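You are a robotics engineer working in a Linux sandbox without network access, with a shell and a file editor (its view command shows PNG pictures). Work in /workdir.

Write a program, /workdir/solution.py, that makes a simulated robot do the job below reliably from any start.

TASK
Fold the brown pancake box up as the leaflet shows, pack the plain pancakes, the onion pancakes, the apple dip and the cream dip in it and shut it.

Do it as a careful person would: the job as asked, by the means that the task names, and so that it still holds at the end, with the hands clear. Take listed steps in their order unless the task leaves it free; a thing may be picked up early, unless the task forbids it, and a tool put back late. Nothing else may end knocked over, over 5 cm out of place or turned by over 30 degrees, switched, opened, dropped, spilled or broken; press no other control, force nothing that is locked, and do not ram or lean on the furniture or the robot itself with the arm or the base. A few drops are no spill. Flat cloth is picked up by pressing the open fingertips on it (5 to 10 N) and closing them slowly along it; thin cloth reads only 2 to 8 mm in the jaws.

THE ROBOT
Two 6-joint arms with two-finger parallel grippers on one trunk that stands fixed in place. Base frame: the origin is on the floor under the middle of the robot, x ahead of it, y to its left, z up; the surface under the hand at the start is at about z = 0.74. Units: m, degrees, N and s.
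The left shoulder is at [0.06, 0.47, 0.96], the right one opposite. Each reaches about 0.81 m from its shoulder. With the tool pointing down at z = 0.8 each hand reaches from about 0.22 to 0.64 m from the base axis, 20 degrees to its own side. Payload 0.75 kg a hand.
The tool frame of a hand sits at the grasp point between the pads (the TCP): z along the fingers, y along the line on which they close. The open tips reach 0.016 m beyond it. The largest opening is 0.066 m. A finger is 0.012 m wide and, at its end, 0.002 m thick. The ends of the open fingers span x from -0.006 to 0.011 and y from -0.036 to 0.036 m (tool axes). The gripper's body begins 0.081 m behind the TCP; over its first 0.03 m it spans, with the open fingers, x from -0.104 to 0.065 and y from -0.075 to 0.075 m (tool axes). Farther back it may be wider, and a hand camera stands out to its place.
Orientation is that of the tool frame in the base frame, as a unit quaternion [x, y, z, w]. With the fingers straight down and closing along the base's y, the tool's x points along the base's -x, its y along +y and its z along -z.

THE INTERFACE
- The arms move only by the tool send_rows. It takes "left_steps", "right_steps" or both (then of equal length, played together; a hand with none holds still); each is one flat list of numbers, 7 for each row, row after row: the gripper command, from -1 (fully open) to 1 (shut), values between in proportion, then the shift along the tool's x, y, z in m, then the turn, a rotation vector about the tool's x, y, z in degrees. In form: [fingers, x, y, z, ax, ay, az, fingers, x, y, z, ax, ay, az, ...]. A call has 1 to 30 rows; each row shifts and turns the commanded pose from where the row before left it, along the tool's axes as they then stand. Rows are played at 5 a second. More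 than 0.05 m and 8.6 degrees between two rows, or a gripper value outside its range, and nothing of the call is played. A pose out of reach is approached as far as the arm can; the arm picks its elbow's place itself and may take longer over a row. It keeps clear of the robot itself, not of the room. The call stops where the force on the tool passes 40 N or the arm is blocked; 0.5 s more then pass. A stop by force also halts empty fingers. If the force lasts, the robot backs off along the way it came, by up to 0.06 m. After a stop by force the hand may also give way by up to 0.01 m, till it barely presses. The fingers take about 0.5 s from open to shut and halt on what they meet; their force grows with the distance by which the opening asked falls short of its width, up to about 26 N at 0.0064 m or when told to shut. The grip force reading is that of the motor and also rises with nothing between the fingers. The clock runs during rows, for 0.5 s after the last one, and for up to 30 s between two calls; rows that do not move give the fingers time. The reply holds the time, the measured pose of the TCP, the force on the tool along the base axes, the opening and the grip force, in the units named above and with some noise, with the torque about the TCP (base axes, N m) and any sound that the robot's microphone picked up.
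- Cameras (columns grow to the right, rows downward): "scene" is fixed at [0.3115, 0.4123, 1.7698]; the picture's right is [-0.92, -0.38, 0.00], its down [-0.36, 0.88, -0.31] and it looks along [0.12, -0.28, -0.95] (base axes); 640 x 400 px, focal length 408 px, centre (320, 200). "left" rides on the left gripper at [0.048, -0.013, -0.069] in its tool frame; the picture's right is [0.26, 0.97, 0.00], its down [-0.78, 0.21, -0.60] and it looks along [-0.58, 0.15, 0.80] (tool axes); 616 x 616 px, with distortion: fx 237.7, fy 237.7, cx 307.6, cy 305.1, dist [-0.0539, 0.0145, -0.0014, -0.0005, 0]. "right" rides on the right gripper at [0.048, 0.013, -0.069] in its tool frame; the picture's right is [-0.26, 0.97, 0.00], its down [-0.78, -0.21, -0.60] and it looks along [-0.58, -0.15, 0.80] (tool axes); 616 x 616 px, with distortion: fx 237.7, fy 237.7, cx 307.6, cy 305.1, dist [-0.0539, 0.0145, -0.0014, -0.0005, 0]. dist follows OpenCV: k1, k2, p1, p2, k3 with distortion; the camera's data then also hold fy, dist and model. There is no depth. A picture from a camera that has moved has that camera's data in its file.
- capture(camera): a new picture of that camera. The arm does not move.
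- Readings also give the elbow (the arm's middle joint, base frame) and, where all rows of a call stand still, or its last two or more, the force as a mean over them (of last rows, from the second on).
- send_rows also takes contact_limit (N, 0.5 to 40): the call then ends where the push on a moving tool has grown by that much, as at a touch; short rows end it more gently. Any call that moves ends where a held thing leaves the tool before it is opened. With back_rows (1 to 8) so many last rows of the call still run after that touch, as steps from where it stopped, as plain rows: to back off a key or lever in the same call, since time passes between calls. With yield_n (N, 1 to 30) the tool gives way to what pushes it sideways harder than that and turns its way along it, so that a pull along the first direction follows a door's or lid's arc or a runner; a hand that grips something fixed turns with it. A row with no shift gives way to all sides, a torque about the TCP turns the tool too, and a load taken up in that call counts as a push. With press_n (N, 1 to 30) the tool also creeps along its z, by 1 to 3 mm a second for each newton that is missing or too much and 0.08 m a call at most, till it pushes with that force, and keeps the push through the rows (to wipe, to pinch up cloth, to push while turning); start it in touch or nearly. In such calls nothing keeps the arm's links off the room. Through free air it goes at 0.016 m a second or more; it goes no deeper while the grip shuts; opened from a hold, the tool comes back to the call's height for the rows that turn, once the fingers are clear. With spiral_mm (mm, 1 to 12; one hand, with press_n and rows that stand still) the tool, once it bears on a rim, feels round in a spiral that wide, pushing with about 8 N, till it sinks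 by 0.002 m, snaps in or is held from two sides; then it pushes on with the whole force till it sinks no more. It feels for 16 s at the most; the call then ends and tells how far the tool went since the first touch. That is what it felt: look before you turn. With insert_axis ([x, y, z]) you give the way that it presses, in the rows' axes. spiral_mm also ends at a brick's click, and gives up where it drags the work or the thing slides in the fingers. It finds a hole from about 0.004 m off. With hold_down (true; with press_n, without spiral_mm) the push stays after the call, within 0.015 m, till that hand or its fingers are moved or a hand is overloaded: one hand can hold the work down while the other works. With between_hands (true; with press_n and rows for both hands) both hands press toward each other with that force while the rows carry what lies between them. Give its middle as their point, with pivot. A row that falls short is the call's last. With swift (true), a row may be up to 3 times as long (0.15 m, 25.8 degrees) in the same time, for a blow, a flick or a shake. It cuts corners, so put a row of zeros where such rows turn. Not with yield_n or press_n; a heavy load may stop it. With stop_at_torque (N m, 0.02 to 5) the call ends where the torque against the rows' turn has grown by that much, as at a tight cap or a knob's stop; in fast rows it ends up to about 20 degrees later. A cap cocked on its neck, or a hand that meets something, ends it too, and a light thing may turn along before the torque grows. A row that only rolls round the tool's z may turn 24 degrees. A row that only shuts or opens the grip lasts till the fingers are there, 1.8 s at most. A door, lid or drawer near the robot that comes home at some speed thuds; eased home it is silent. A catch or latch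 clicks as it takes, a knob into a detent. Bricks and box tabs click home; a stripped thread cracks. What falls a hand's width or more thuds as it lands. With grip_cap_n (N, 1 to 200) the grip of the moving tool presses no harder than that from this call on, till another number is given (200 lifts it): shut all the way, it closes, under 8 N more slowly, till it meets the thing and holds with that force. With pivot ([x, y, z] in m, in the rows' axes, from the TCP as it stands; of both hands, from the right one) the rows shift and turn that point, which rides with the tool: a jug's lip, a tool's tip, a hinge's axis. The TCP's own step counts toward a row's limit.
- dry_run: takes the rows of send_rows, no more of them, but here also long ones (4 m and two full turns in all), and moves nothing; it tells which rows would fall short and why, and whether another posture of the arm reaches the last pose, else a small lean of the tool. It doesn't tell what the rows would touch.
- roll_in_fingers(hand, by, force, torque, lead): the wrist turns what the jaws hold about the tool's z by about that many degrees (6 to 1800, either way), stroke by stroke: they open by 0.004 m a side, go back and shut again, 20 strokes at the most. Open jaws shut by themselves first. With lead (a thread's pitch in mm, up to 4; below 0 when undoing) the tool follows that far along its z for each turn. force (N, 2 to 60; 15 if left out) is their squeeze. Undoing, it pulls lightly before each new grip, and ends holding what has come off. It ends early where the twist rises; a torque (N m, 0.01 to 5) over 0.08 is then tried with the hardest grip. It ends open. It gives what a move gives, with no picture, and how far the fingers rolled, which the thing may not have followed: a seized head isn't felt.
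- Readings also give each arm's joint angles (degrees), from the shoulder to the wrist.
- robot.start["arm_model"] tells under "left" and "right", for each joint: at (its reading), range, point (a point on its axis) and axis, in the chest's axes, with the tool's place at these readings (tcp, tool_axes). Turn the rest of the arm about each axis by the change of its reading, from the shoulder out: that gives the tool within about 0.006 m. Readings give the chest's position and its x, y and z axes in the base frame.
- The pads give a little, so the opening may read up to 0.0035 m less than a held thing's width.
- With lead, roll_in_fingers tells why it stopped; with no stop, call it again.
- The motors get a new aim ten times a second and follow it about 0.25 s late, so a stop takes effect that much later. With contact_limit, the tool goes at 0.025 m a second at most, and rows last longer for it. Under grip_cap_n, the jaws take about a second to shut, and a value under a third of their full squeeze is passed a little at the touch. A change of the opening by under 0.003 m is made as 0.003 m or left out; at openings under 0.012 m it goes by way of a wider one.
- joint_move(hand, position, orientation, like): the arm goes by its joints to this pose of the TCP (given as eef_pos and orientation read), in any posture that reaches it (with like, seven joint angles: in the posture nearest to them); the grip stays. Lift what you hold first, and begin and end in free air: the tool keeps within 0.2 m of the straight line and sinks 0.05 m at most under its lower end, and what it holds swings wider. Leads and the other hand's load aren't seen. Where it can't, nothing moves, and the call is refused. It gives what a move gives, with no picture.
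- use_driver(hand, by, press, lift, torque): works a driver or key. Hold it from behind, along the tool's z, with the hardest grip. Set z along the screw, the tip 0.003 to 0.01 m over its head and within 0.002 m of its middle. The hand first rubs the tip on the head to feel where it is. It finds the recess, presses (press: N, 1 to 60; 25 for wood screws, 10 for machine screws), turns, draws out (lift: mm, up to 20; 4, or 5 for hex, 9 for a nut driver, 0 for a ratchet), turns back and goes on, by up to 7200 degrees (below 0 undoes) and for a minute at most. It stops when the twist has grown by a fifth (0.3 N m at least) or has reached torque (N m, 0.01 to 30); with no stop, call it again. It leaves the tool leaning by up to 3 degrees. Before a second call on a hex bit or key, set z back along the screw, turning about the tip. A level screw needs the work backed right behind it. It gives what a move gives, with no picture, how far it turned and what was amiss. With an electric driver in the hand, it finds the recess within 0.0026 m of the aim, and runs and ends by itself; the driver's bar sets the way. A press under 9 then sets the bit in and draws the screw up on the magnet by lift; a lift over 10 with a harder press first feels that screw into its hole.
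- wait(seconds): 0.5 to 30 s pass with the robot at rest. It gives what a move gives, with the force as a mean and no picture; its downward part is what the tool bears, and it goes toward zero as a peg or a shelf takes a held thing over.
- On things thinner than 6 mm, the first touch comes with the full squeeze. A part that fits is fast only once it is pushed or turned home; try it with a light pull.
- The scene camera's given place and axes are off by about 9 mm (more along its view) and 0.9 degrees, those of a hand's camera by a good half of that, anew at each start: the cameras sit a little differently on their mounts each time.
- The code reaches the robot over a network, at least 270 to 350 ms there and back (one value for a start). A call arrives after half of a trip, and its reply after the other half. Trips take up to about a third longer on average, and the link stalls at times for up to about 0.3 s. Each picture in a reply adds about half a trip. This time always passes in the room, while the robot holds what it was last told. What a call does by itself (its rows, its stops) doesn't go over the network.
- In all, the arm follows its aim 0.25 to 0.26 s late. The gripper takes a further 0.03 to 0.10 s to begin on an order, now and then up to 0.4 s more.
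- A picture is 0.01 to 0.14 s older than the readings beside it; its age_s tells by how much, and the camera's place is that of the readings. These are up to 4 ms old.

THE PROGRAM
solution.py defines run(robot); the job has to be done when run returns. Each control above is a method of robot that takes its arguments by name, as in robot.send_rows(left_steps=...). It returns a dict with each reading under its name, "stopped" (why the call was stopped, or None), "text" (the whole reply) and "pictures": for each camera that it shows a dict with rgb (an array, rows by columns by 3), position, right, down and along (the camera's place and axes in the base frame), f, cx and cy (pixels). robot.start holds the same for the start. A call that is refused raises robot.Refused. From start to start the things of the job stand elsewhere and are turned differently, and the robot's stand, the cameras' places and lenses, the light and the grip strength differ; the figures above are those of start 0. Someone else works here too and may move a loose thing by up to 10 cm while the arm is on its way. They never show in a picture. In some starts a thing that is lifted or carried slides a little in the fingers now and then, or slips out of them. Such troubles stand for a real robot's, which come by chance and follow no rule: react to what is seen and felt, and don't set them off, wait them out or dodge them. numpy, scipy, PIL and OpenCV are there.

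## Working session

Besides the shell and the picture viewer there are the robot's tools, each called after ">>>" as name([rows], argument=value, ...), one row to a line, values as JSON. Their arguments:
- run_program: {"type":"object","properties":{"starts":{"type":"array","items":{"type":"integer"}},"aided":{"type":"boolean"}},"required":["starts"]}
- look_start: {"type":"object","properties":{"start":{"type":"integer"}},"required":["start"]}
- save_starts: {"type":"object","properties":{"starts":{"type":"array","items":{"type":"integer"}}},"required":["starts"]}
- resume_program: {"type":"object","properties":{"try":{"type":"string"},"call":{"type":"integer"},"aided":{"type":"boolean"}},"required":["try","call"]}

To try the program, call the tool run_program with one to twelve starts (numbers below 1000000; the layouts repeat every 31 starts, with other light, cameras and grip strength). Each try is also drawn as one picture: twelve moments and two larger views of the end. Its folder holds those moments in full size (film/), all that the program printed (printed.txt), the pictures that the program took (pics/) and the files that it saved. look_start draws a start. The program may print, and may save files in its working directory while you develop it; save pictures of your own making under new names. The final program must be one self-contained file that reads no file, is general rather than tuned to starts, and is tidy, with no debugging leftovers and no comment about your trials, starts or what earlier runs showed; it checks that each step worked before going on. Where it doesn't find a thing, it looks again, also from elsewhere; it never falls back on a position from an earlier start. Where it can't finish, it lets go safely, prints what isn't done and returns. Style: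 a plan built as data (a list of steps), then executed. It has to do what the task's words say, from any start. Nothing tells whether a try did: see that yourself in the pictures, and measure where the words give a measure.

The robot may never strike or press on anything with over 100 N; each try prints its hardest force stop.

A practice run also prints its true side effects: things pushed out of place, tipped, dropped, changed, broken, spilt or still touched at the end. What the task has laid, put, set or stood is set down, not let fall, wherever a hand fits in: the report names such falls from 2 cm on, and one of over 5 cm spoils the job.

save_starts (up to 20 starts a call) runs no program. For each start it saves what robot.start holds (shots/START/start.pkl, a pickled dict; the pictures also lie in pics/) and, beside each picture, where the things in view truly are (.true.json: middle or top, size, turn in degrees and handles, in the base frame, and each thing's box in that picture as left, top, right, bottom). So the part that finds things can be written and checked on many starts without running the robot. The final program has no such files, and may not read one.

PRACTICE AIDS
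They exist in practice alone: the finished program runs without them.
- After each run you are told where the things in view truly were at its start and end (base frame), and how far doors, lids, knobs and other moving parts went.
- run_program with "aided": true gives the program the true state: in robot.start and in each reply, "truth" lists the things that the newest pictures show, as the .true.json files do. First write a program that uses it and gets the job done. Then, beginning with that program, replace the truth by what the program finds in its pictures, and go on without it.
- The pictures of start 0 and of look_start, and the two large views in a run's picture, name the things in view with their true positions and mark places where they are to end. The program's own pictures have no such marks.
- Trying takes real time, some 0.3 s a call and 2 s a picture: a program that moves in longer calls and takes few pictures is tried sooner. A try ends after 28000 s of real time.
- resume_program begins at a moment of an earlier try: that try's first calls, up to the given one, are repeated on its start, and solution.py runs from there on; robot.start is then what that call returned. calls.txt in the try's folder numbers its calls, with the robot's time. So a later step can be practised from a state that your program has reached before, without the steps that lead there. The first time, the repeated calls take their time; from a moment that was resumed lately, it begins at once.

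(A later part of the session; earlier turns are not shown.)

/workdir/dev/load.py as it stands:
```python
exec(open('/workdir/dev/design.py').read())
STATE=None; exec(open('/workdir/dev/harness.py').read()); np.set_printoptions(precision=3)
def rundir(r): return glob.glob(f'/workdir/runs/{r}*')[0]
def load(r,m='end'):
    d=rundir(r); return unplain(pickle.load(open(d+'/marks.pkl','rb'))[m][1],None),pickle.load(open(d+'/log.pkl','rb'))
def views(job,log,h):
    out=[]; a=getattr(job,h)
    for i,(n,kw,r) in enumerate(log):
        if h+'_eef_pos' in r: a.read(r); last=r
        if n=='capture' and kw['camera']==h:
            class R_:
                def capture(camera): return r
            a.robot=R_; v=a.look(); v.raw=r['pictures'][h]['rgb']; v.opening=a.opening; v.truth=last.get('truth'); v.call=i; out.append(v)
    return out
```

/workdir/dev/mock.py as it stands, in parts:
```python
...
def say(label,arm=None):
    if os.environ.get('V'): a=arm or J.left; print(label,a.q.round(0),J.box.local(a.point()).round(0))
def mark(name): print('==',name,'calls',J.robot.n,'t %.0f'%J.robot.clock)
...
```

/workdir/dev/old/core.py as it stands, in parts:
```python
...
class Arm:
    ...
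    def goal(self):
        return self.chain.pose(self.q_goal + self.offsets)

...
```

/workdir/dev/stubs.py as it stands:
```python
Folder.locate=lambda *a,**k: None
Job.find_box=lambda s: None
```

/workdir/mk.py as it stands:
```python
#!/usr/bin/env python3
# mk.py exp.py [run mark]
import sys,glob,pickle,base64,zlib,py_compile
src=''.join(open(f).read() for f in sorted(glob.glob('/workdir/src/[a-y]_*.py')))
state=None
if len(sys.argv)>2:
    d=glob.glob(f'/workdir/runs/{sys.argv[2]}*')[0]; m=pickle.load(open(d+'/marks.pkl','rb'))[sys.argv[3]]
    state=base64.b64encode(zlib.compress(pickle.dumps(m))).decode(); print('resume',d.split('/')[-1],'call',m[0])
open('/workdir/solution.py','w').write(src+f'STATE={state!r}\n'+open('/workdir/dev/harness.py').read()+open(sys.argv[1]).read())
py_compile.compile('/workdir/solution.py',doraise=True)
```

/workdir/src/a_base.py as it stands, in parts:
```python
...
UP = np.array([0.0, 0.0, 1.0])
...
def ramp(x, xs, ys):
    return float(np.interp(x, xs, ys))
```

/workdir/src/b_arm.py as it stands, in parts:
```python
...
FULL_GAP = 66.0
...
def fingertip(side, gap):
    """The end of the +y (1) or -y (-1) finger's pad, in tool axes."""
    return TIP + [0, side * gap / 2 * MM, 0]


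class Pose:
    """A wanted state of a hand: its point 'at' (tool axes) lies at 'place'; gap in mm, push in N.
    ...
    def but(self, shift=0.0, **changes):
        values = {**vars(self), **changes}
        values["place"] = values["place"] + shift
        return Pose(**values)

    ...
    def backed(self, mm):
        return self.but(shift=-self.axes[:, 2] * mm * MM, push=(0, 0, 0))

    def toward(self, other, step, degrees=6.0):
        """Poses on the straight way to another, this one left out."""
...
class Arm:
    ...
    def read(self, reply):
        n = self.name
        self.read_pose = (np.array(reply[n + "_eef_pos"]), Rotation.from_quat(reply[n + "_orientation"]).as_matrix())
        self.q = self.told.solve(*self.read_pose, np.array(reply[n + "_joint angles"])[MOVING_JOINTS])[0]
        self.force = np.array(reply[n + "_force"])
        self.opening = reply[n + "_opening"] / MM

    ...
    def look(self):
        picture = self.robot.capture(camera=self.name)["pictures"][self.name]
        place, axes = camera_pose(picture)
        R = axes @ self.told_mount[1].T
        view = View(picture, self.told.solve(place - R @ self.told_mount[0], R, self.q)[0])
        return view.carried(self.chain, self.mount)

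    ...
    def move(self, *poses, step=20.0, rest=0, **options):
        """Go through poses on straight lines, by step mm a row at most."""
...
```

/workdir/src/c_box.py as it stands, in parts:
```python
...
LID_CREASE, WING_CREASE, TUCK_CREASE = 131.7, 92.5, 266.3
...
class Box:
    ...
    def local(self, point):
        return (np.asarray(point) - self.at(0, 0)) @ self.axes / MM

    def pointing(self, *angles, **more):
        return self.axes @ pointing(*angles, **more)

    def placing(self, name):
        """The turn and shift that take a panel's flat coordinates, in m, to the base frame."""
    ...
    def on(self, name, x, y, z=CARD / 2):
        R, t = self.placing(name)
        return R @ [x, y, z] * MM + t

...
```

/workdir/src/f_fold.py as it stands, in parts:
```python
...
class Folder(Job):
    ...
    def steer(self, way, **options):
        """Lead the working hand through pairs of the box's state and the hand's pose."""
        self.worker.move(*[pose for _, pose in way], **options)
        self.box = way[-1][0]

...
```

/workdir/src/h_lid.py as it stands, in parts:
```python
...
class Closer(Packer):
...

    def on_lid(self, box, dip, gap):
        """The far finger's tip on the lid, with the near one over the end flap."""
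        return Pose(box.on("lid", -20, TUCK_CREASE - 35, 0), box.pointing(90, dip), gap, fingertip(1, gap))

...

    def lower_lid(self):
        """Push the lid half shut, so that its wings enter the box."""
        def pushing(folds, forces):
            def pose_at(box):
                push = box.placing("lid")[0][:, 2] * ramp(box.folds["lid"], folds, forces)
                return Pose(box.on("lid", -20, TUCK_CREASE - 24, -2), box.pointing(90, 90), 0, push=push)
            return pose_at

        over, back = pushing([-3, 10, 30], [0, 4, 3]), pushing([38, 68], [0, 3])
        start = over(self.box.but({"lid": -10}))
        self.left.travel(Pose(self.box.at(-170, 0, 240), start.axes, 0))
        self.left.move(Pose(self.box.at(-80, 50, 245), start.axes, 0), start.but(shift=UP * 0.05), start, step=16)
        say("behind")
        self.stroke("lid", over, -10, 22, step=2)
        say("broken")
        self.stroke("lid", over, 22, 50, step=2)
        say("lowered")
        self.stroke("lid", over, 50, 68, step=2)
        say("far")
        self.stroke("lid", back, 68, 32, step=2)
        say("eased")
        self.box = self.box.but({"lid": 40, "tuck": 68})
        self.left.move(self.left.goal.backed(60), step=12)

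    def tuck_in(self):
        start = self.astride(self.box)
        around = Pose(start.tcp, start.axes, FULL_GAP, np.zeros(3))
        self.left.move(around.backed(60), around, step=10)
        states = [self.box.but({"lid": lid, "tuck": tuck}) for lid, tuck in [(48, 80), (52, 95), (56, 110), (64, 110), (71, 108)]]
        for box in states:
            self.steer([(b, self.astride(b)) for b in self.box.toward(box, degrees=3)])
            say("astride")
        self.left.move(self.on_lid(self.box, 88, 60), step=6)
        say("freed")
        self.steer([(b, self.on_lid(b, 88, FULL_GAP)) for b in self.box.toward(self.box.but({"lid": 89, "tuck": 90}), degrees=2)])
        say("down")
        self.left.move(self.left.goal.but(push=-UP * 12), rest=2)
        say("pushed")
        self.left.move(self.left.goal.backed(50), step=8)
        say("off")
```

```bash
cd /workdir && cat src/f_fold.py src/g_pack.py
```

```text
# ---------------------------------------------------------------- folding

BENCH = Box(0.405, 0.29, -82)  # where the box is worked on
PAD = np.array([2.5, 0.0, 6.0]) * MM


def sprung(angle):
    """Where a crease comes to rest after it has been bent so far."""
    return 0.572 * max(angle - 12.6, 0)


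def flat(x, y, z=0.0):
    return np.array([x, y, z]) * MM


def aloft(pose, height=115):
    return pose.but(shift=UP * max(TABLE + height * MM - pose.place[2], 0))


def prying(box, panel, edge, slope, azimuth, dip, gap, depth=13):
    """The lower finger under a panel: its pad at the panel's edge, or its tip on the face once that is steeper."""
    inset = depth * (slope > dip)
    spot = np.array(edge) - np.multiply(PANELS[panel][1], inset)
    return Pose(box.on(panel, *spot, 0), box.pointing(azimuth, dip), gap, fingertip(-1, gap) - flat(0, 0, depth - inset))


class Folder(Job):
    @property
    def worker(self):
        """The arm at the box's left end; the other one holds the box."""
        return self.left if self.box.axes[1, 0] < 0 else self.right

    def steer(self, way, **options):
        """Lead the working hand through pairs of the box's state and the hand's pose."""
        self.worker.move(*[pose for _, pose in way], **options)
        self.box = way[-1][0]

    def lead(self, panel, grasp, *states, lift=0):
        """Take the box through these states by a panel that the left hand holds."""
        way = [(self.box, None)]
        for state in states:
            way += [(box, box.carry(panel, grasp).but(shift=UP * lift * MM)) for box in way[-1][0].toward(state)]
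        self.steer(way[1:])

    def approach(self, pose, run_up, ahead=0):
        """Bring the left hand to a pose from above the walls, the last part along its fingers."""
        above = aloft(pose.backed(run_up))
        self.worker.travel(above.but(shift=self.box.axes @ flat(0, -ahead)))
        self.worker.move(above, pose.backed(run_up), pose, step=14)

    def retreat(self, run_up):
        back = self.worker.goal.backed(run_up)
        self.worker.move(back, aloft(back), step=16)

    def locate(self, *panels, views=None, spread=8):
        """Look where the box stands and how far these panels are folded."""
        old = self.box

        def model(x):
            return old.but({p: old.folds[p] + a for p, a in zip(panels, x[3:])},
                           x=old.x + x[0] * MM, y=old.y + x[1] * MM, yaw=old.yaw + x[2])

        x, doubt, good = fit_outline(views or [self.left.look()], model, [spread, spread, spread / 2] + [8] * len(panels),
                                     (30, 20, 12, 6, 3))
        self.box = model(x)
        print("locate", x, doubt, len(good), {p: round(self.box.folds[p]) for p in panels})

    def inspect(self, *panels):
        """Look at the box from its left end, from above and at a slant."""
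        views = []
        for place, dip in [((-150, -10, 140), 65), ((-200, -20, 120), 48)]:
            self.left.travel(Pose(self.box.at(*place), self.box.pointing(0, dip, 90), FULL_GAP), rest=1)
            views.append(self.left.look())
        self.locate(*panels, views=views)
        say("looked")

    def pinch_up(self, panel, edge, azimuth, side, gap, force, angle=52):
        """Raise a flat flap between one fingertip at its edge and one pressed down at its crease."""
        arm, inward, shove = self.left, heading(azimuth), 3
        level = np.degrees((CARD - 0.3) / gap)

        def grasp(depth, height, tilt, push=0):
            axes = turn(np.cross(inward, UP), tilt) @ frame(-UP, inward * side)
            return Pose(flat(*edge, height) + inward * depth * MM, axes, gap, fingertip(-side, gap), -UP * push)

        def pose(*values):
            return self.box.carry("floor", grasp(*values))

        arm.travel(pose(-8, 50, 8))
        arm.move(pose(-8, 3, 8), step=10)
        arm.move(pose(-6, 0, 8), pose(shove, 0, 8), pose(shove, 0, level), pose(shove, 0, level, 1.7 * force),
                 step=2.5, rest=1)
        arm.grip(0, rows=5, cap=force)
        self.box = self.box.shifted(*inward[:2] * shove)
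        say("pinched")
        shut = grasp(0, 0, level, 1.7 * force).but(gap=0)
        self.lead(panel, shut, self.box.but({panel: angle}))
        say("raised")
        self.lead(panel, shut, self.box.but({panel: sprung(angle) + 4}))
        say("eased")
        arm.play([(arm.goal.but(gap=FULL_GAP, push=-UP * 5), arm.q_goal)] * 3, grip_cap_n=200)
        arm.move(arm.goal.backed(20).but(shift=UP * 0.005), arm.goal.backed(20).but(shift=UP * 0.06), step=12)
        say("off")

    def raise_back_wall(self):
        arm, ear = self.left, "left back ear"
        self.spot = flat(-136, 106, CARD / 2)
        grasp = self.ear_grasp
        self.pinch_up(ear, (-EAR_EDGE, 94), 0, -1, 60, 6)
        slant = np.clip(self.box.yaw + 125, 0, 40)
        arm.travel(self.box.but({ear: 42}).carry(ear, grasp(slant, 40)).backed(50).but(shift=UP * 0.04))
        self.locate(ear)
        around = self.box.but({ear: 42}).carry(ear, grasp(slant, 36))
        arm.move(around.backed(50), around, step=10)
        say("around")
        arm.grip(0, rows=4)
        self.box = self.box.but({ear: 41})
        self.locate(ear)
        x, y, z = self.box.local(arm.point(PAD))
        self.spot = flat(-EAR_CREASE - np.hypot(x + EAR_CREASE, z - CARD / 2), y, CARD / 2)
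        say(f"gripped {self.spot * 1e3}")
        far = max(self.box.outline(name)[:, 0].max() for name in PANELS)
        turned = self.box.but({ear: 42}, y=BENCH.y, yaw=BENCH.yaw)
        turned.x = min(BENCH.x, turned.x + far - turned.outline("tuck")[:, 0].max())
        self.lead(ear, grasp(slant), turned, lift=2)
        if slant < 40:
            arm.grip(12)
            arm.move(turned.carry(ear, grasp(40, 12)))
            arm.grip(0)
        say("turned")
        for wall, angle in [(10, 40), (25, 27), (45, 7), (62, 0)]:
            self.lead(ear, grasp(40), turned.but({"back wall": wall, ear: angle}), lift=4)
            say(f"{wall} {angle}")
        self.lead(ear, grasp(40), self.box.but(x=BENCH.x), lift=4)
        self.hold()
        mark("upright")
        self.lead(ear, grasp(40), *[self.box.but({"back wall": w, ear: e}) for w, e in [(110, 0), (128, -6), (110, 0), (72, 4)]], lift=2)
        say("eased")
        arm.grip(30)
        back = arm.goal.backed(60)
        arm.move(back, aloft(back.but(shift=self.box.axes @ flat(0, -100))))
        say("released")

    def ear_grasp(self, slant, gap=0):
        return Pose(self.spot, pointing(-slant, 0), gap, PAD)

    def hold(self, x=86, y=-10, force=16, roll=90):
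        """Press the right end of the box down: on its wall, or on the flap while that lies flat."""
        arm = self.worker.partner
        if self.box.folds["right outer"] > 45:
            pose = Pose(self.box.at(x, y, 63 + 3 * (x > 95)), self.box.pointing(178, 35 + 10 * (x > 95), roll), 0, TIP - flat(5 * (roll == 90), 2 * (roll == 0)))
        else:
            pose = Pose(self.box.at(205, -22, CARD), self.box.pointing(165, 58, 90), 60, TIP - flat(5, 0))
        arm.travel(pose.backed(70).but(shift=UP * 0.03))
        arm.move(pose.but(shift=UP * 0.008))
        arm.move(pose, pose.but(push=-UP * force), step=2.5, rest=1)
        say("hold", arm)

    def unhold(self):
        arm = self.worker.partner
        pose = arm.goal.but(push=(0, 0, 0))
        arm.move(pose, pose.but(shift=UP * 0.02), step=7)
        arm.move(pose.backed(70).but(shift=UP * 0.03))

    def stroke(self, panel, pose_at, *folds, step=4):
        """Push a panel through these folds; pose_at gives the hand's pose for each state of the box."""
        boxes = [self.box.but({panel: fold}) for a, b in zip(folds, folds[1:]) for fold in sweep(a, b, step)]
        self.steer([(box, pose_at(box)) for box in boxes])

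    def behind_wall(self, wall):
        """Where the fingertip has to be to push a long wall inward, for each state of the box."""
        def front(box):
            fold = box.folds[wall]
            return prying(box, wall, (55, -WALL_EDGE), fold, 90, ramp(fold, [30, 60, 90, 130], [76, 80, 85, 72]), 44)

        def back(box):
            fold = box.folds[wall]
            axes = box.pointing(ramp(fold, [95, 122], [-12, -25]), ramp(fold, [95, 122, 134], [25, 55, 68]))
            spot = ramp(fold, [120, 134], [-135, -78]), ramp(fold, [120, 134], [212, 123])
            return Pose(box.on(wall, *spot, ramp(fold, [95, 122], [-9, -3])), axes, 0)

        return {"front wall": front, "back wall": back}[wall]

    def push_wall(self, wall, start, end, force=0):
        pose_at = self.behind_wall(wall)
        if wall == "front wall":
            self.approach(pose_at(self.box.but({wall: start})).but(shift=self.box.axes @ flat(0, -8)), 0)
        else:
            self.approach(pose_at(self.box.but({wall: start})), 110)
        say("behind")
        self.stroke(wall, pose_at, start, end, step=3)
        if force:
            self.left.move(self.left.goal.but(push=-UP * force), rest=3)
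        say("bent")
        self.stroke(wall, pose_at, end, 92)
        self.stroke(wall, pose_at, 92, 74, step=2)
        say("eased")
        self.box = self.box.but({wall: 86})
        self.retreat(30 if wall == "front wall" else 110)

    def swing_ear(self, end, most=160):
        ear, s = f"left {end} ear", {"front": -1, "back": 1}[end]

        def pose_at(box):
            fold = box.folds[ear]
            if end == "front":
                axes = box.pointing(ramp(fold, [0, 150], [-5, -22]), ramp(fold, [0, 150], [62, 58]))
            else:
                axes = box.pointing(ramp(fold, [0, 130, 160], [-10, 10, 20]), ramp(fold, [0, 90], [43, 52]),
                                    lean=ramp(fold, [0, 90], [0, 20]))
            return Pose(box.on(ear, -150, s * 85, -ramp(fold, [0, 50], [12, 4])), axes, 0)

        start = -22
        self.approach(pose_at(self.box.but({ear: start})), 70, 80 * (end == 'back'))
        say("behind")
        self.stroke(ear, pose_at, start, most, step=5)
        self.left.grip(0)
        say("swung")
        self.stroke(ear, pose_at, most, 75, step=4)
        say("eased")
        self.box = self.box.but({ear: 91})
        self.retreat(70)

    def square_ear(self, end):
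        """Nip an ear for a moment where it has to stand."""
        y, lean = {"front": (-20, 4), "back": (19, 14)}[end]
        pose = Pose(self.box.at(-100.5, y, 30), self.box.pointing(0, 90, 0, lean), 40)
        self.left.travel(pose.backed(60))
        self.left.move(pose, step=12, rest=1)
        self.left.grip(0, rows=4)
        say("nipped")
        self.left.grip(24)
        self.left.move(self.left.goal.backed(60), step=12)
        say("squared")

    def fork(self, x, z, dip, gap=0):
        """The fingers one over the other across the left end of the box, with the upper one's tip at x, z."""
        mirror = self.box.mirror
        return Pose(self.box.at(x, -20, z), self.box.pointing(0, dip, 90 + 90 * mirror, 10), gap, fingertip(-mirror, gap))

    def raise_side(self):
        """Raise the outer wall, lay the inner wall over it and press the crease between them."""
        arm, fork = self.left, self.fork
        self.approach(fork(-245, 10, 42), 30)
        arm.move(fork(-224, 13, 42), step=6)
        arc = [(angle, ramp(angle, [6, 15, 30], [121, 114, 106])) for angle in sweep(6, 94, 4)]
        arm.move(*[fork(-SIDE_CREASE - r * cos(a), CARD / 2 + r * sin(a), ramp(a, [50, 94], [42, 34])) for a, r in arc])
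        say("raised")
        arm.move(fork(-83, 100, 28), fork(-69, 93, 20), fork(-64, 83, 16), fork(-63, 77, 16), step=3, rest=1)
        say("over")
        arm.move(*[fork(x, z, 16).but(push=-UP * force) for x, z, force in [(-62, 75, 8), (-61, 74, 14), (-60, 72, 20)]],
                 step=1, rest=2)
        say("ironed")
        arm.move(fork(-59, 76, 16), fork(-75, 90, 16), fork(-120, 100, 20), step=5)
        say("off")

    def straddle(self, x, z, dip):
        """The fork opened so far that its lower finger lies on the outer wall."""
        gap = (x + 105.3) / sin(dip) if dip < 90 else (x + 105.3) * sin(dip) + (z - 65) * cos(dip)
        return self.fork(x, z, dip, min(gap, FULL_GAP))

    def roll_side(self):
        """Roll the inner wall down into the box with one finger while the other holds the outer wall up."""
        arm, fork = self.left, self.fork
        arm.move(fork(-150, 115, 28, FULL_GAP), step=10)
        mark("ironed")
        arm.move(fork(-112, 95, 30, FULL_GAP), fork(-87, 96, 35, FULL_GAP), fork(-66, 88, 45, 63), step=6)
        arm.move(*[self.straddle(*p) for p in [(-57, 75, 58), (-53, 60, 74), (-57, 43, 90), (-66, 29, 101)]], step=4)
        say("rolled")
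        arm.move(self.straddle(-77, 19, 108), step=4)
        say("low")
        arm.move(self.straddle(-95, 25, 108), step=3)
        say("closed")
        arm.grip(0)
        say("squeezed")
        arm.grip(0, cap=2)
        arm.move(fork(-106.5, 24, 100), fork(-100, 22, 90), fork(-100, 17, 90), step=2, rest=2)
        say("seated")
        arm.grip(40)
        self.retreat(60)
        say("off")

    def press_side(self):
        """Press the wall's rim down so that the tabs click into the floor."""
        arm = self.left
        pose = Pose(self.box.at(-98, -15, 64), self.box.pointing(0, 90, -90), 44)
        arm.travel(pose.backed(50))
        arm.move(pose.backed(6), step=10)
        arm.move(pose, pose.but(push=-UP * 30), step=2, rest=2)
        say("pressed")
        arm.move(pose, pose.backed(50), step=10)
        self.box = self.box.but({"front wall": 89.6, "back wall": 89.6, "left front ear": 90, "left back ear": 90,
                                 "left outer": 90, "left rim": 90, "left inner": 90})

    def carry_box(self, x, y, angle=0):
        """Take the box by its left wall and put it down elsewhere, turned clockwise by an angle."""
        arm = self.left
        grasp = Pose(flat(-100, -20, 36), pointing(0, 90, 90 + 90 * self.box.mirror, 10), 0)
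        around = self.box.carry("floor", grasp.but(gap=34))
        arm.travel(around.backed(60))
        arm.move(around, step=12)
        arm.grip(0)
        say("gripped")
        arm.move(arm.goal.but(shift=UP * 0.006))
        self.lead("floor", grasp, self.box.but(x=x, y=y, yaw=self.box.yaw - angle), lift=6)
        say("carried")
        arm.move(self.box.carry("floor", grasp), step=3, rest=1)
        arm.grip(30)
        arm.move(arm.goal.backed(60), step=12)
        say("down")


# ---------------------------------------------------------------- packing

COUNTER = Box(0.42, 0.205, -86)  # where the box is filled and shut
HANDOVER = np.array([0.285, 0.12, TABLE])  # where the right hand leaves a tub for the left one
PLACES = {"plain pancakes": (-35, 35), "onion pancakes": (35, 35), "apple dip": (-35, -29), "cream dip": (35, -29)}
SOFT_GRIP = 4


def tub_grasp(foot, axes, gap=FULL_GAP):
    return Pose(foot + UP * 0.018, axes, gap, PAD)


class Packer(Folder):
    def pick(self, arm, name, foot, axes):
        arm.travel(tub_grasp(foot, axes).backed(90), rest=2)
        foot = self.spot_tub(arm, name, foot)
        grasp = tub_grasp(foot, axes)
        arm.move(grasp.backed(40), step=14)
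        arm.move(grasp, step=6, rest=1)
        say("around", arm)
        arm.grip(0, rows=5, cap=SOFT_GRIP)
        say("gripped", arm)

    def put(self, arm, foot, axes, height, *via):
        grasp = tub_grasp(foot, axes, 0)
        up = arm.goal.but(shift=UP * (TABLE + (height + 18) * MM - arm.goal.place[2]))
        above = grasp.but(shift=UP * (up.place[2] - grasp.place[2]))
        arm.move(up, step=10)
        arm.move(*[up.but(place=above.place + shift) for shift in via], above, step=18, rest=1)
        say("above", arm)
        arm.look()
        arm.move(grasp.but(shift=UP * 0.006), step=9)
        arm.move(grasp.but(shift=-UP * 0.001), step=2.5, rest=1)
        say("down", arm)
        arm.grip(61.5)
        arm.move(arm.goal.backed(90), step=12, rest=1)
        say("off", arm)

    def bring(self, name):
        arm, foot = self.right, self.tubs[name]

        def axes(foot, dip):
            x, y = foot[:2] - arm.chain.points[0, :2]
            return pointing(np.degrees(np.arctan2(y, x)), dip, -90)

        dip = ramp(np.linalg.norm(foot[:2] - arm.chain.points[0, :2]), [0.50, 0.62, 0.70], [76, 70, 55])
        self.pick(arm, name, foot, axes(foot, dip))
        self.put(arm, HANDOVER, axes(HANDOVER, dip), 42, flat(0, -120))
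        arm.travel(REST["right"])

    def stow(self, name):
        arm, (x, y) = self.left, PLACES[name]
        axes = self.box.pointing(0, 90, 0, 25 * (y > 0))
        self.pick(arm, name, HANDOVER, turn(UP, 60) @ axes)
        self.put(arm, self.box.at(x, y, CARD), axes, 74)
        arm.look()
```

```bash
cd /workdir && cat src/d_see.py src/d_tubs.py src/e_job.py dev/harness.py
```

```text
# ---------------------------------------------------------------- seeing

def camera_pose(picture):
    axes = orthonormal(np.column_stack([picture["right"], picture["down"], picture["along"]]))
    return np.array(picture["position"], float), axes


class View:
    """A picture with its camera; q holds the joint angles of the arm that carries it."""

    def __init__(self, picture, q=None):
        self.q = q
        self.place, self.axes = camera_pose(picture)
        self.focal = np.array([picture["f"], picture.get("fy", picture["f"])])
        self.centre = np.array([picture["cx"], picture["cy"]])
        self.lens = np.array(picture.get("dist", np.zeros(5)), float)
        self.rgb = cv2.GaussianBlur(picture["rgb"].astype(np.float32), (0, 0), 0.7)
        self.light = self.rgb.mean(2)
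        self.redness = (self.rgb[..., 0] - self.rgb[..., 1]) / (3 * self.light + 10)

    def carried(self, chain, mount):
        p, R = chain.pose(self.q)
        self.place, self.axes = p + R @ mount[0], R @ mount[1]
        return self

    def project(self, points):
        local = (np.asarray(points) - self.place) @ self.axes
        x, y = np.moveaxis(local[..., :2] / np.maximum(local[..., 2:], 1e-3), -1, 0)
        k1, k2, p1, p2, k3 = self.lens
        r2 = np.minimum(x * x + y * y, 4.0)
        radial = 1 + r2 * (k1 + r2 * (k2 + r2 * k3))
        u, v = x * radial + 2 * p1 * x * y + p2 * (r2 + 2 * x * x), y * radial + p1 * (r2 + 2 * y * y) + 2 * p2 * x * y
        return np.clip(np.stack([u, v], -1) * self.focal + self.centre, -1e5, 1e5)

    def sample(self, image, pixels, outside=np.nan):
        return map_coordinates(image, [pixels[..., 1], pixels[..., 0]], order=1, cval=outside)


def edge_samples(name, spacing=5.0):
    """Points along a panel's outline, with the outward normal at each (flat coordinates, mm)."""
    corners = np.array(PANELS[name][3], float)
    following = np.roll(corners, -1, 0)
    sense = np.sign((corners[:, 0] * following[:, 1] - corners[:, 1] * following[:, 0]).sum())
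    points, normals = [], []
    for a, b in zip(corners, following):
        n = int(np.linalg.norm(b - a) / spacing)
        for k in range(n):
            points.append([*(a + (b - a) * (k + 0.5) / n), CARD / 2])
            normals.append([*(sense * unit(b - a)[::-1] * [1, -1]), 0])
    return np.array(points), np.array(normals)


SAMPLES = {name: edge_samples(name) for name in PANELS}


def silhouette(view, box):
    """The box's outline as it should show: panel names, flat points (m), pixels and outward directions."""
    covered = np.zeros(view.light.shape, np.uint8)
    found = []
    for name, (points, normals) in SAMPLES.items():
        R, t = box.placing(name)
        world = points * MM @ R.T + t
        ahead = (world - view.place) @ view.axes[:, 2] > 0.02
        if not ahead.any():
            continue
        points, normals, world = points[ahead], normals[ahead], world[ahead]
        pixels = view.project(world)
        cv2.fillPoly(covered, [np.round(pixels).astype(np.int32)], 1)
        along = view.project(world + np.cross(UP, normals) * MM @ R.T) - pixels
        out = along[:, ::-1] * [1, -1] / (np.linalg.norm(along, axis=1, keepdims=True) + 1e-9)
        out *= np.sign(((view.project(world + normals * MM @ R.T) - pixels) * out).sum(1))[:, None]
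        face = np.sign(((view.project(world + R[:, 2] * MM) - pixels) * out).sum(1))
        flat = (points + np.outer(face, UP) * CARD / 2) * MM
        found.append((np.full(len(flat), name), flat, view.project(flat @ R.T + t), out))
    names, flat, pixels, out = (np.concatenate(part) for part in zip(*found))
    free = np.all([view.sample(covered, pixels + out * d, 1) == 0 for d in (2.5, 6)], 0)
    return names[free], flat[free], pixels[free], out[free]


class Edges:
    """Where brown card gives way to the green table, near the outline that a box should have."""

    def __init__(self, view, box, reach):
        names, flat, pixels, out = silhouette(view, box)
        offsets = np.arange(-reach - 4, reach + 4.1, 0.5)
        lines = pixels[:, None] + out[:, None] * offsets[:, None]
        red, light = view.sample(view.redness, lines), view.sample(view.light, lines, 0)
        inner, outer = (red[:, :-16] + red[:, 3:-13]) / 2, (red[:, 13:-3] + red[:, 16:]) / 2
        before, after, middle = red[:, 8:-8], red[:, 9:-7], (inner + outer) / 2
        lit = np.minimum(light[:, :-16], light[:, 16:]) > 45
        step = lit & (inner - outer > 0.06) & (inner - outer < 0.19) & (before > middle) & (after <= middle)
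        distance = np.where(step, offsets[8:-8] + 0.5 * (before - middle) / np.where(step, before - after, 1), np.inf)
        nearest = distance[np.arange(len(distance)), np.abs(distance).argmin(1)] if len(distance) else np.zeros(0)
        hit = np.isfinite(nearest)
        self.view, self.expected = view, names
        self.names, self.flat, self.out = names[hit], flat[hit], out[hit]
        self.pixels = pixels[hit] + self.out * nearest[hit, None]
        self.groups = {name: self.names == name for name in set(self.names)}

    def misfit(self, box):
        world = np.zeros_like(self.flat)
        for name, group in self.groups.items():
            R, t = box.placing(name)
            world[group] = self.flat[group] @ R.T + t
        return ((self.view.project(world) - self.pixels) * self.out).sum(1)


def fit_outline(views, model, spread, reaches):
    """Fit values, each about as large as its spread, for which model(values) gives the box that the views show."""
    spread = np.array(spread, float)
    x = np.zeros(len(spread))
    for reach in reaches:
        box = model(x * spread)
        edges = [Edges(view, box, reach) for view in views]
        width = max(reach / 6, 0.7)

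        def residuals(x):
            box = model(x * spread)
            r = np.concatenate([e.misfit(box) for e in edges]) / width
            return np.r_[0.5 * np.sign(r) * np.sqrt(np.log1p(r * r)), x]

        result = least_squares(residuals, x, method="lm", max_nfev=12 * (len(x) + 1), xtol=1e-3, ftol=1e-4)
        x = result.x
    box = model(x * spread)
    good = np.concatenate([e.names[np.abs(e.misfit(box)) < 1.5] for e in edges])
    doubt = np.sqrt(np.diag(np.linalg.inv(result.jac.T @ result.jac))) * spread
    return x * spread, doubt, good


def find_blank(view):
    """A rough place of the flat blank, and the share of its outline that shows there."""
    cell, corner, half = 0.004, np.array([-0.25, -0.55]), 90
    grid = np.stack(np.meshgrid(*[np.arange(n) * cell + c for n, c in zip((330, 390), corner)], indexing="ij"), -1)
    pixels = view.project(np.dstack([grid, np.full(grid.shape[:2], TABLE)]))
    red, light = view.sample(view.redness, pixels, 0), view.sample(view.light, pixels, 0)
    work = (np.abs(grid - [0.42, 0.2]) < [0.2, 0.42]).all(2)
    lit = light > 0.6 * np.percentile(light[work], 70)
    level = np.percentile(red[work & lit], 15)
    kind = (lit * np.select([red < level + 0.06, red < level + 0.21], [-1.0, 1.0])).astype(np.float32)
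    best = (-np.inf, None)
    for yaw in range(-180, 180, 2):
        shape = np.zeros((2 * half + 1, 2 * half + 1), np.uint8)
        for name in PANELS:
            corners = Box(0, 0, yaw).outline(name)[:, 1::-1] / cell + half
            cv2.fillPoly(shape, [np.round(corners).astype(np.int32)], 1)
        ring = np.ones((7, 7), np.uint8)
        band = 2.0 * shape - cv2.erode(shape, ring) - cv2.dilate(shape, ring)
        score = cv2.matchTemplate(kind, band.astype(np.float32), cv2.TM_CCORR) / np.abs(band).sum()
        i = np.unravel_index(score.argmax(), score.shape)
        if score[i] > best[0]:
            best = (score[i], Box(*(corner + (np.array(i) + half) * cell), yaw))
    return best[1], best[0]


def calibrate(arm, views, box):
    """Fit the arm's joint offsets, its height and its camera's mount, and the flat blank's place, to pictures."""
    def model(x):
        arm.chain = arm.told.corrected(x[:6], UP * x[6] * MM)
        arm.mount = (arm.told_mount[0] + x[7:10] * MM, from_rotvec(x[10:13]) @ arm.told_mount[1])
        for view in views:
            view.carried(arm.chain, arm.mount)
        return box.but(x=box.x + x[13] * MM, y=box.y + x[14] * MM, yaw=box.yaw + x[15])

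    spread = [0.7, 0.7, 0.7, 3, 3, 3, 4, 4, 4, 4, 0.5, 0.5, 0.5, 20, 20, 4]
    x, doubt, good = fit_outline(views, model, spread, (40, 30, 20, 12, 6, 3, 3))
    return model(x), x, doubt, good



TUB_RADIUS, TUB_HEIGHT = 27.8, 26.5
TRAY_FLOOR = 4.0
RAYS = np.array([heading(azimuth)[:2] for azimuth in range(0, 360, 10)])


def level_picture(view, middle, half):
    """The logarithm of the colours on a level square round a point, a cell for each mm."""
    offsets = np.arange(-half, half + 1) * MM
    grid = middle + np.dstack([*np.meshgrid(offsets, offsets, indexing="ij"), np.zeros((len(offsets),) * 2)])
    pixels = view.project(grid).astype(np.float32)
    return np.log(cv2.remap(view.rgb, pixels[..., 0], pixels[..., 1], cv2.INTER_LINEAR) + 8)


def on_rings(picture, cell, radii):
    """A picture's values along rays from a cell: rays by radii by colours."""
    cells = (cell + RAYS[:, None] * np.asarray(radii)[:, None]).astype(np.float32)
    return cv2.remap(picture, cells[..., 1], cells[..., 0], cv2.INTER_LINEAR, borderMode=cv2.BORDER_REPLICATE)


def roundness(picture):
    """For each cell, how plainly a rim of a tub's size runs round it."""
    rows, columns = np.gradient(cv2.GaussianBlur(picture, (0, 0), 1.2), axis=(0, 1))
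    score = 0
    for ray in RAYS:
        edge = np.minimum(np.linalg.norm(rows * ray[0] + columns * ray[1], axis=2), 0.06)
        score += cv2.warpAffine(edge, np.c_[np.eye(2), -TUB_RADIUS * ray[::-1]], edge.shape)
    return score / len(RAYS) / 0.06
# ---------------------------------------------------------------- the job

REST = {"left": Pose([0.30, 0.56, 0.96], pointing(0, 90, -90), FULL_GAP),
        "right": Pose([0.33, -0.25, 0.99], pointing(0, 90, -90), FULL_GAP)}

# Where each hand looks at the flat blank from: shift (m), height (m), azimuth, dip and roll.
LOOKS = {"left": [(-0.06, 0.0, 0.20, 0, 90, -90), (0.02, -0.10, 0.15, 70, 90, -90), (0.03, 0.0, 0.13, 30, 55, 90),
                  (0.10, 0.08, 0.17, -150, 90, -90), (0.02, 0.14, 0.15, -80, 90, -90), (0.0, 0.05, 0.12, -90, 50, 180),
                  (0.03, 0.0, 0.13, -80, 55, 90), (0.0, 0.04, 0.13, 150, 70, 90)],
         "right": [(0.0, -0.02, 0.20, 90, 90, -90), (0.05, -0.05, 0.16, 135, 90, -90), (0.0, 0.06, 0.22, 20, 55, 135),
                   (-0.04, -0.02, 0.15, 50, 90, -90), (0.05, 0.08, 0.12, 100, 40, 0), (0.0, 0.10, 0.15, 90, 40, 90)]}


class Job:
    def __init__(self, robot):
        self.robot = robot
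        self.left, self.right = Arm(robot, "left"), Arm(robot, "right")
        self.left.partner, self.right.partner = self.right, self.left
        self.box = None

    def scene(self):
        return View(self.robot.capture(camera="scene")["pictures"]["scene"])

    def survey(self, arm, centre):
        """Look at the blank from all sides, to learn the arm's errors and the blank's place as this arm finds it."""
        poses = [Pose([centre[0] + x, centre[1] + y, TABLE + height], pointing(*angles), FULL_GAP)
                 for x, y, height, *angles in LOOKS[arm.name]]
        arm.anchor(poses[0])
        views = []
        for pose in poses:
            arm.travel(pose, rest=2)
            views.append(arm.look())
        rough, share = find_blank(views[0])
        box, x, doubt, good = calibrate(arm, views, rough)
        print(arm.name, "share", share, "x", x, "\n doubt", doubt, len(good), "box", box.x, box.y, box.yaw)
        arm.settle(FULL_GAP, arm.aim)
        return box

    def find_box(self):
        rough, share = find_blank(View(self.robot.start["pictures"]["scene"]))
        self.box = self.survey(self.left, (np.clip(rough.x, 0.36, 0.42), rough.y))
        self.left.travel(REST["left"])
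        seen = self.survey(self.right, (0.36, 0.0))
        twist = self.box.yaw - seen.yaw
        foot = self.right.chain.points[0]
        shift = self.box.at(0, 0) - foot - turn(UP, twist) @ (seen.at(0, 0) - foot)
        self.right.chain = self.right.chain.corrected(np.eye(6)[0] * twist * self.right.chain.axes[0, 2], shift)
        self.right.settle(FULL_GAP, self.right.aim)
        print("twist", twist, "shift", shift * 1e3)
        self.right.travel(REST["right"])


# ======== dev harness
import pickle,base64,zlib,re as _re
np.set_printoptions(precision=2,suppress=True,linewidth=220)
class Logged:
    def __init__(s,robot,base):
        s._r=robot; s.start=robot.start; s.Refused=robot.Refused; s.log=[('start',{},robot.start)]; s.n=base; s.T={}; s.seen=[]; s.clock=robot.start.get('clock',0); s.upd(robot.start)
    def upd(s,r):
        s.clock=r.get('clock',s.clock)
        if 'truth' in r: s.seen=[]
        for t in r.get('truth',[]): n=t['name'].replace('brown pancake box','').strip() or 'box'; s.T[n]=t; s.seen.append(n)
    def __getattr__(s,name):
        f=getattr(s._r,name)
        def call(**kw):
            r=f(**kw); s.n+=1; s.log.append((name,kw,r)); s.upd(r)
            if r.get('stopped'): print(f'#{s.n} STOP',r['stopped'][:200])
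            for l in r.get('text','').splitlines():
                if _re.search('reach|sound|click|heard|thud',l) and name!='capture': print(f'#{s.n} NOTE',l[:200])
            return r
        return call
def plain(o):
    if isinstance(o,Logged): return '@robot'
    if type(o).__name__ in ('Arm','Chain','Pose','Box','Job','Folder','Packer','Closer','Tub'): return {'@':type(o).__name__,**{k:plain(v) for k,v in vars(o).items() if k!='partner'}}
    if isinstance(o,dict): return {k:plain(v) for k,v in o.items()}
    if isinstance(o,(list,tuple)): return type(o)(plain(v) for v in o)
    return None if type(o).__name__=='View' else o
def unplain(o,robot):
    if isinstance(o,str) and o=='@robot': return robot
    if isinstance(o,dict) and '@' in o:
        x=object.__new__(TOP() if o['@'] in ('Job','Folder','Packer','Closer') else globals()[o['@']]); vars(x).update({k:unplain(v,robot) for k,v in o.items() if k!='@'})
        if o['@']=='Box': vars(x).setdefault('mirror',1)
        if o['@']=='Arm': vars(x).setdefault('unsure',True); vars(x).setdefault('clicks',0)
        if isinstance(x,Job): x.left.partner,x.right.partner=x.right,x.left
        return x
    if isinstance(o,dict): return {k:unplain(v,robot) for k,v in o.items()}
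    if isinstance(o,(list,tuple)): return type(o)(unplain(v,robot) for v in o)
    return o
MARKS={}; J=None; HIDE=[]
def TOP(): return Closer
def mark(name): MARKS[name]=(J.robot.n,plain(J)); print(f'== {name} #{J.robot.n} t={J.robot.clock:.0f}',state())
def true_box():
    b=J.robot.T['box']; return Box(*b['centre'][:2],b['yaw'],{n:tf(n) for n in PANELS})
def tf(n):
    n={'tuck':'tuck flap'}.get(n,n).replace('outer','outer wall').replace('inner','inner wall').replace('rim','wall top').replace('wing','lid wing')
    return J.robot.T.get(n,{}).get('now',0.0)
def state():
    r=J.robot
    if 'box' not in r.T or J.box is None: return ''
    W=''
    for w in ('back','front'):
        for n in (f'left {w} ear',f'right {w} ear'):
            if n in r.seen and f'{w} wall' not in r.seen:
                a=np.array(r.T[n]['axis'])@turn(UP,r.T['box']['yaw']); a=a*np.sign(a[2]+1e-9); W+=f"{w[0]}w~{np.degrees(np.arctan2(a[2],a[1]*(1 if w=='back' else -1))):.0f} "; break
    b=r.T['box']; d=(np.array([*b['centre'][:2],0])-J.box.at(0,0))@turn(UP,-82)/MM
    return f"d({d[0]:.0f},{d[1]:.0f},{(b['yaw']-J.box.yaw+180)%360-180:.0f}) "+(f"tilt{b['tilt']} " if b['tilt'] else '')+W+' '.join(f"{''.join(w[0] for w in n.split())}={r.T[n]['now']:.0f}" for n in sorted(r.seen) if abs(r.T[n].get('now',0))>1.5 and not any(w in n for w in HIDE))
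def say(label,arm=None):
    a=arm or J.left; B=J.box.axes; f=lambda v,k=0: '('+','.join(f'{x:.{k}f}' for x in v)+')'
    print(f"#{J.robot.n} {label} {a.name[0]}{f(J.box.local(a.point(a.goal.at)))} e{f(a.miss@B/MM,1)} F{f(a.force@B)} op{a.opening:.1f} |",state())
def run(robot):
    global J
    base,saved=pickle.loads(zlib.decompress(base64.b64decode(STATE))) if STATE else (0,None)
    robot=Logged(robot,base); J=unplain(saved,robot) if saved else TOP()(robot)
    try: main(J)
    except Trouble as e: print('TROUBLE',e)
    finally: mark('end'); pickle.dump(robot.log,open('log.pkl','wb')); pickle.dump(MARKS,open('marks.pkl','wb'))
```

```bash
cd /workdir && cat runs/052_start13*/printed.txt | tail -80; ls ex dev; for f in ex/*.py; do echo "## $f"; cat $f; done | tail -80
```

```text
#478 hold r(101,-14,64) e(-0.2,1.2,-2.2) F(5,-5,25) op0.0 | d(6,3,-1) bw~89 fw~89 llw=85 rlw=90
#481 behind l(-20,93,175) e(0.3,-0.3,2.6) F(1,0,4) op0.0 | d(6,2,-1) bw~89 llw=85 rlw=90 tf=65
#482 broken l(-19,31,169) e(1.5,-0.8,1.0) F(8,15,-1) op0.0 | d(6,2,-1) bw~91 llw=85 l=19 rlw=90 tf=65
#483 lowered l(-20,-13,141) e(0.0,-0.9,2.1) F(8,11,-0) op0.0 | d(6,2,-1) bw~91 fw~90 llw=88 l=46 rlw=90 tf=65
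#484 far l(-20,-34,110) e(0.2,-2.0,0.6) F(1,1,6) op0.0 | d(6,2,-1) bw~91 llw=88 l=64 rlw=90 tf=65
#485 eased l(-21,14,162) e(-1.2,-0.4,1.3) F(-7,-9,-1) op0.0 | d(6,2,-1) bw~91 llw=85 l=34 rlw=90 tf=65
== low #486 t=1209 d(6,2,-1) l=34 rlw=90 tf=65
#488 astride l(-20,-3,135) e(0.1,-0.3,2.5) F(6,9,-1) op56.6 | d(6,2,-1) bw~91 fw~90 llw=88 l=46 rlw=90 tf=80
#489 astride l(-19,-9,130) e(0.9,-1.8,2.5) F(5,4,-0) op48.7 | d(6,2,-1) bw~91 llw=88 l=50 rlw=90 tf=95
#490 astride l(-19,-14,124) e(1.3,-2.4,1.8) F(7,4,-1) op42.7 | d(6,2,-1) bw~91 llw=88 l=55 rlw=90 tf=108
#491 astride l(-19,-22,112) e(1.5,-3.3,2.3) F(-1,-2,6) op42.6 | d(6,2,-1) bw~90 llw=88 l=62 rlw=90 tf=108
#492 astride l(-18,-27,100) e(1.9,-3.3,1.7) F(-0,-3,6) op42.6 | d(6,3,-1) bw~90 llw=88 l=69 rlw=90 tf=107
#493 freed l(-20,-20,103) e(-0.1,3.6,4.5) F(-4,-3,3) op58.4 | d(6,3,-1) bw~91 llw=88 l=65 rlw=90 tf=102
#494 down l(-20,-28,72) e(-0.1,2.0,3.6) F(-0,0,7) op65.8 | d(6,3,-1) bw~91 l=84 rlw=90 tf=63
#495 pushed l(-21,-29,68) e(-0.6,1.5,0.3) F(2,3,8) op65.9 | d(6,3,-1) bw~91 l=86 rlw=90 tf=53
#496 off l(-20,-32,119) e(-0.1,-0.1,0.9) F(1,2,-6) op65.9 | d(6,2,-1) bw~91 llw=88 l=60 rlw=90 tf=53
== shut #496 t=1230 d(6,2,-1) bw~91 llw=88 l=60 rlw=90 tf=53
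== end #496 t=1230 d(6,2,-1) bw~91 llw=88 l=60 rlw=90 tf=53
dev:
cam.py
design.py
flat.py
geom.py
harness.py
jerr.py
load.py
mock.py
mont.py
old
rect.py
stubs.py
t_blank.py
t_loc.py
t_tub.py

ex:
a.py
b.py
c.py
cal.py
d.py
e.py
f.py
g.py
h.py
i.py
j.py
k.py
l.py
lib.py
m.py
n.py
o.py
slide.py
    ax=frame(-UP,inw*side)@turn([0,1,0],lean); L=fingertip(-side,gap)+[-np.sign(lean)*5*MM,0,0]
    tilt=lambda t: turn(np.cross(UP,inw),-t)@ax
    P=lambda d,z,t,**k: j.box.carry('floor',Pose(E+inw*d*MM+UP*z*MM,tilt(t),gap,L,**k))
    a.travel(P(-8,50,8)); a.move(P(-8,3,8),step=8); a.move(P(-6,0,8),P(over,0,8),P(over,0,3),step=2); say('in')
    a.move(P(over,0,3,push=-UP*N),rest=1); a.grip(0,5,cap=5); say('pinched')
    c=j.box.at(0,0)+j.box.axes@inw*over*MM; j.box=j.box.but(x=c[0],y=c[1])
    flat=Pose(E,tilt(3),0,L,-UP*N); end=j.box.but({name:angle})
    a.move(*[b.carry(name,flat) for b in j.box.toward(end,degrees=3)]); say('raised')
    a.play([(a.goal.but(gap=66,push=-UP*5),a.q_goal)]*3,grip_cap_n=200)
    a.move(a.goal.backed(30).but(shift=UP*0.01),step=6); j.box=j.box.but({name:0.572*(angle-12.6)}); say('off')
def hold_pose(x,y,az,roll=0,gap=0,push=(0,0,0)):
    return Pose(np.array([x,y,CARD/2])*MM,pointing(az,0,roll),gap,np.array([2.5,0,6])*MM,push)
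def grab(j,name,flat,box,gap=40,back=50):
    a=j.left; p=box.carry(name,flat).but(gap=gap)
    a.travel(p.backed(back).but(shift=UP*0.04)); a.move(p.backed(back),p,step=8); say('around'); a.grip(0,4); j.box=box; say('gripped')
def follow(j,name,flat,end,push=4,label=None):
    j.left.move(*[b.carry(name,flat).but(push=-UP*push) for b in j.box.toward(end)]); j.box=end; say(label or 'moved')
## ex/m.py
def look(j,*p):
    vs=[]
    for at,ang in [((-150,-10,140),(0,65,90)),((-190,-120,120),(35,48,90))]:
        j.left.travel(Pose(j.box.at(*at),j.box.pointing(*ang),66),rest=1); vs.append(j.left.look())
    j.locate(*p,views=vs); say('looked')
def spot(j,arm,name,foot):
    arm.look(); t=j.robot.T.get(name)
    if t is None: return foot
    f=np.array([*t['centre'][:2],foot[2]])-np.array([0.0062,-0.0046,0])
    print(name,t['centre'],t['tilt'],f-foot); return f
Packer.spot_tub=spot
def main(j):
    j.unhold(); j.right.travel(REST['right'])
    j.carry_box(COUNTER.x,COUNTER.y,j.box.yaw-COUNTER.yaw); j.box=j.box.mirrored()
    mark('back')
    j.left.move(j.left.goal.but(shift=j.box.axes@flat(-60,-60,60)))
    look(j); mark('seen')
    j.right.travel(Pose([0.40,-0.15,0.94],pointing(30,80,-90),66),rest=2); j.right.look(); j.right.travel(REST['right'])
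    j.tubs={k:np.array([*v,0.744])-np.array([0.0062,-0.0046,0]) for k,v in zip(PLACES,[(0.478,-0.209),(0.578,-0.133),(0.483,-0.127),(0.573,-0.215)])}
    for k in PLACES:
        j.bring(k); j.stow(k); t=j.robot.T.get(k)
        if t: print(k,true_box().local(t['centre']),t['tilt'])
        j.left.travel(Pose(j.box.at(-60,-60,150),j.box.pointing(0,90,0),66))
    mark('packed')
## ex/n.py
def spot(j,arm,name,foot):
    arm.look(); t=j.robot.T.get(name)
    if t is None: return foot
    f=np.array([*t['centre'][:2],foot[2]])-np.array([0.0062,-0.0046,0])
    print(name,t['centre'],t['tilt'],f-foot); return f
Packer.spot_tub=spot
def main(j):
    j.left.move(j.left.goal.but(shift=j.box.axes@flat(-60,-60,60)))
    j.inspect(); mark('seen')
    j.right.travel(Pose([0.40,-0.15,0.94],pointing(30,80,-90),66),rest=2); j.right.look(); j.right.travel(REST['right'])
    j.tubs={k:np.array([*v,0.744])-np.array([0.0062,-0.0046,0]) for k,v in zip(PLACES,[(0.478,-0.209),(0.578,-0.133),(0.483,-0.127),(0.573,-0.215)])}
    for k in PLACES:
        j.bring(k); j.stow(k); t=j.robot.T.get(k)
        if t: print(k,true_box().local(t['centre']),t['tilt'])
        j.left.travel(Pose(j.box.at(-60,-60,150),j.box.pointing(0,90,0),66))
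    mark('packed')
## ex/o.py
HIDE[:]=['ear','wall']
def main(j):
    j.hold(101.5,-15,24,0); j.right.look(); j.lower_lid(); mark('low'); j.tuck_in(); mark('shut')
## ex/slide.py
def drag(j,x,y,az,N,dx,dy,dyaw,gap=62):
    a=j.left; b=j.box; ax=b.pointing(az,90); p=Pose(b.at(x,y,CARD),ax,gap)
    a.travel(p.backed(60)); a.move(p.backed(4),step=10); a.move(p,step=2); say('touch'); a.move(p.but(push=-UP*N),rest=2); say('pressed')
    q=p.swung(p.place,turn(UP,dyaw)).but(shift=np.array([dx,dy,0]),push=-UP*N)
    c=p.place+turn(UP,dyaw)@(b.at(0,0)-p.place)+[dx,dy,0]
    a.move(q,step=8,rest=1); j.box=b.but(x=c[0],y=c[1],yaw=b.yaw+dyaw); say('dragged')
    a.move(q.backed(50)); v=a.look(); refit(j,[v]); say('refit')
def refit(j,V):
    b=j.box; m=lambda x:b.but(x=b.x+x[0]*MM,y=b.y+x[1]*MM,yaw=b.yaw+x[2])
    b=true_box().but(folds=dict.fromkeys(PANELS,0.0))
    x,d,g=fit_outline(V,m,[20,20,10],(40,25,12,5,3)); j.box=m(x); print('fit',x,d,len(g))
def main(j):
    drag(j,0,0,0,8,0,0.06,15)
    drag(j,-132,100,40,8,0,0.04,15)
    drag(j,-132,100,40,5,0,0,-30)
    drag(j,-85,50,135,8,0,0,20)
```

```bash
cd /workdir && python3 - <<'E'
import re
s=open('src/h_lid.py').read()
a=s.index('    def on_lid(self'); b=s.index('    def lower_lid')
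s=s[:a]+'''    def on_lid(self, box, dip, gap, inset=35, force=4):
        """The far finger's tip on the lid, with the near one over the end flap."""
        return Pose(box.on("lid", -20, TUCK_CREASE - inset, 0), box.pointing(90, dip), gap, fingertip(1, gap),
                    box.placing("lid")[0][:, 2] * force)

    def astride(self, box):
        """One fingertip on the lid and the other on its end flap."""
        fold = box.folds["lid"]
        inset = ramp(fold, [66, 76], [35, 24])
        x, y, z = box.local(box.on("lid", -20, TUCK_CREASE - 35, 0)) - box.local(box.on("tuck", -20, TUCK_CREASE + inset, 0))
        return self.on_lid(box, np.degrees(np.arctan2(y, z)), np.hypot(y, z), force=ramp(fold, [40, 50], [0, 4]))

'''+s[b:]
a=s.index('    def tuck_in(self')
s=s[:a]+'''    def tuck_in(self):
        start = self.astride(self.box)
        around = Pose(start.tcp, start.axes, FULL_GAP, np.zeros(3))
        self.left.move(around.backed(60), around, step=10)
        states = [self.box.but({"lid": lid, "tuck": tuck}) for lid, tuck in [(48, 80), (52, 95), (56, 110), (64, 110), (70, 108), (76, 101)]]
        for box in states:
            self.steer([(b, self.astride(b)) for b in self.box.toward(box, degrees=3)])
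            say("astride")
        mark("astride")
        self.box = self.box.but({"lid": 80, "tuck": 95})
        self.left.move(self.on_lid(self.box, 80, FULL_GAP, force=6), step=4)
        say("freed")
        self.steer([(b, self.on_lid(b, 85, FULL_GAP, force=6)) for b in self.box.toward(self.box.but({"lid": 89, "tuck": 90}), degrees=2)])
        say("down")
        self.left.move(self.left.goal.but(push=-UP * 20), rest=2)
        say("pushed")
        self.left.move(self.left.goal.backed(50), step=8)
        say("off")
'''
open('src/h_lid.py','w').write(s)
E
cat > ex/p.py <<'E'
HIDE[:]=['ear','wall']
def main(j):
    j.tuck_in(); j.left.look(); mark('shut')
E
python3 dev/mock.py ex/p.py 052_start13 low | tail -15; ./mk.py ex/p.py 052_start13 low
```

```text
== astride calls 7 t 12
== shut calls 12 t 19
== end calls 12 t 19
resume 052_start13 call 486
```

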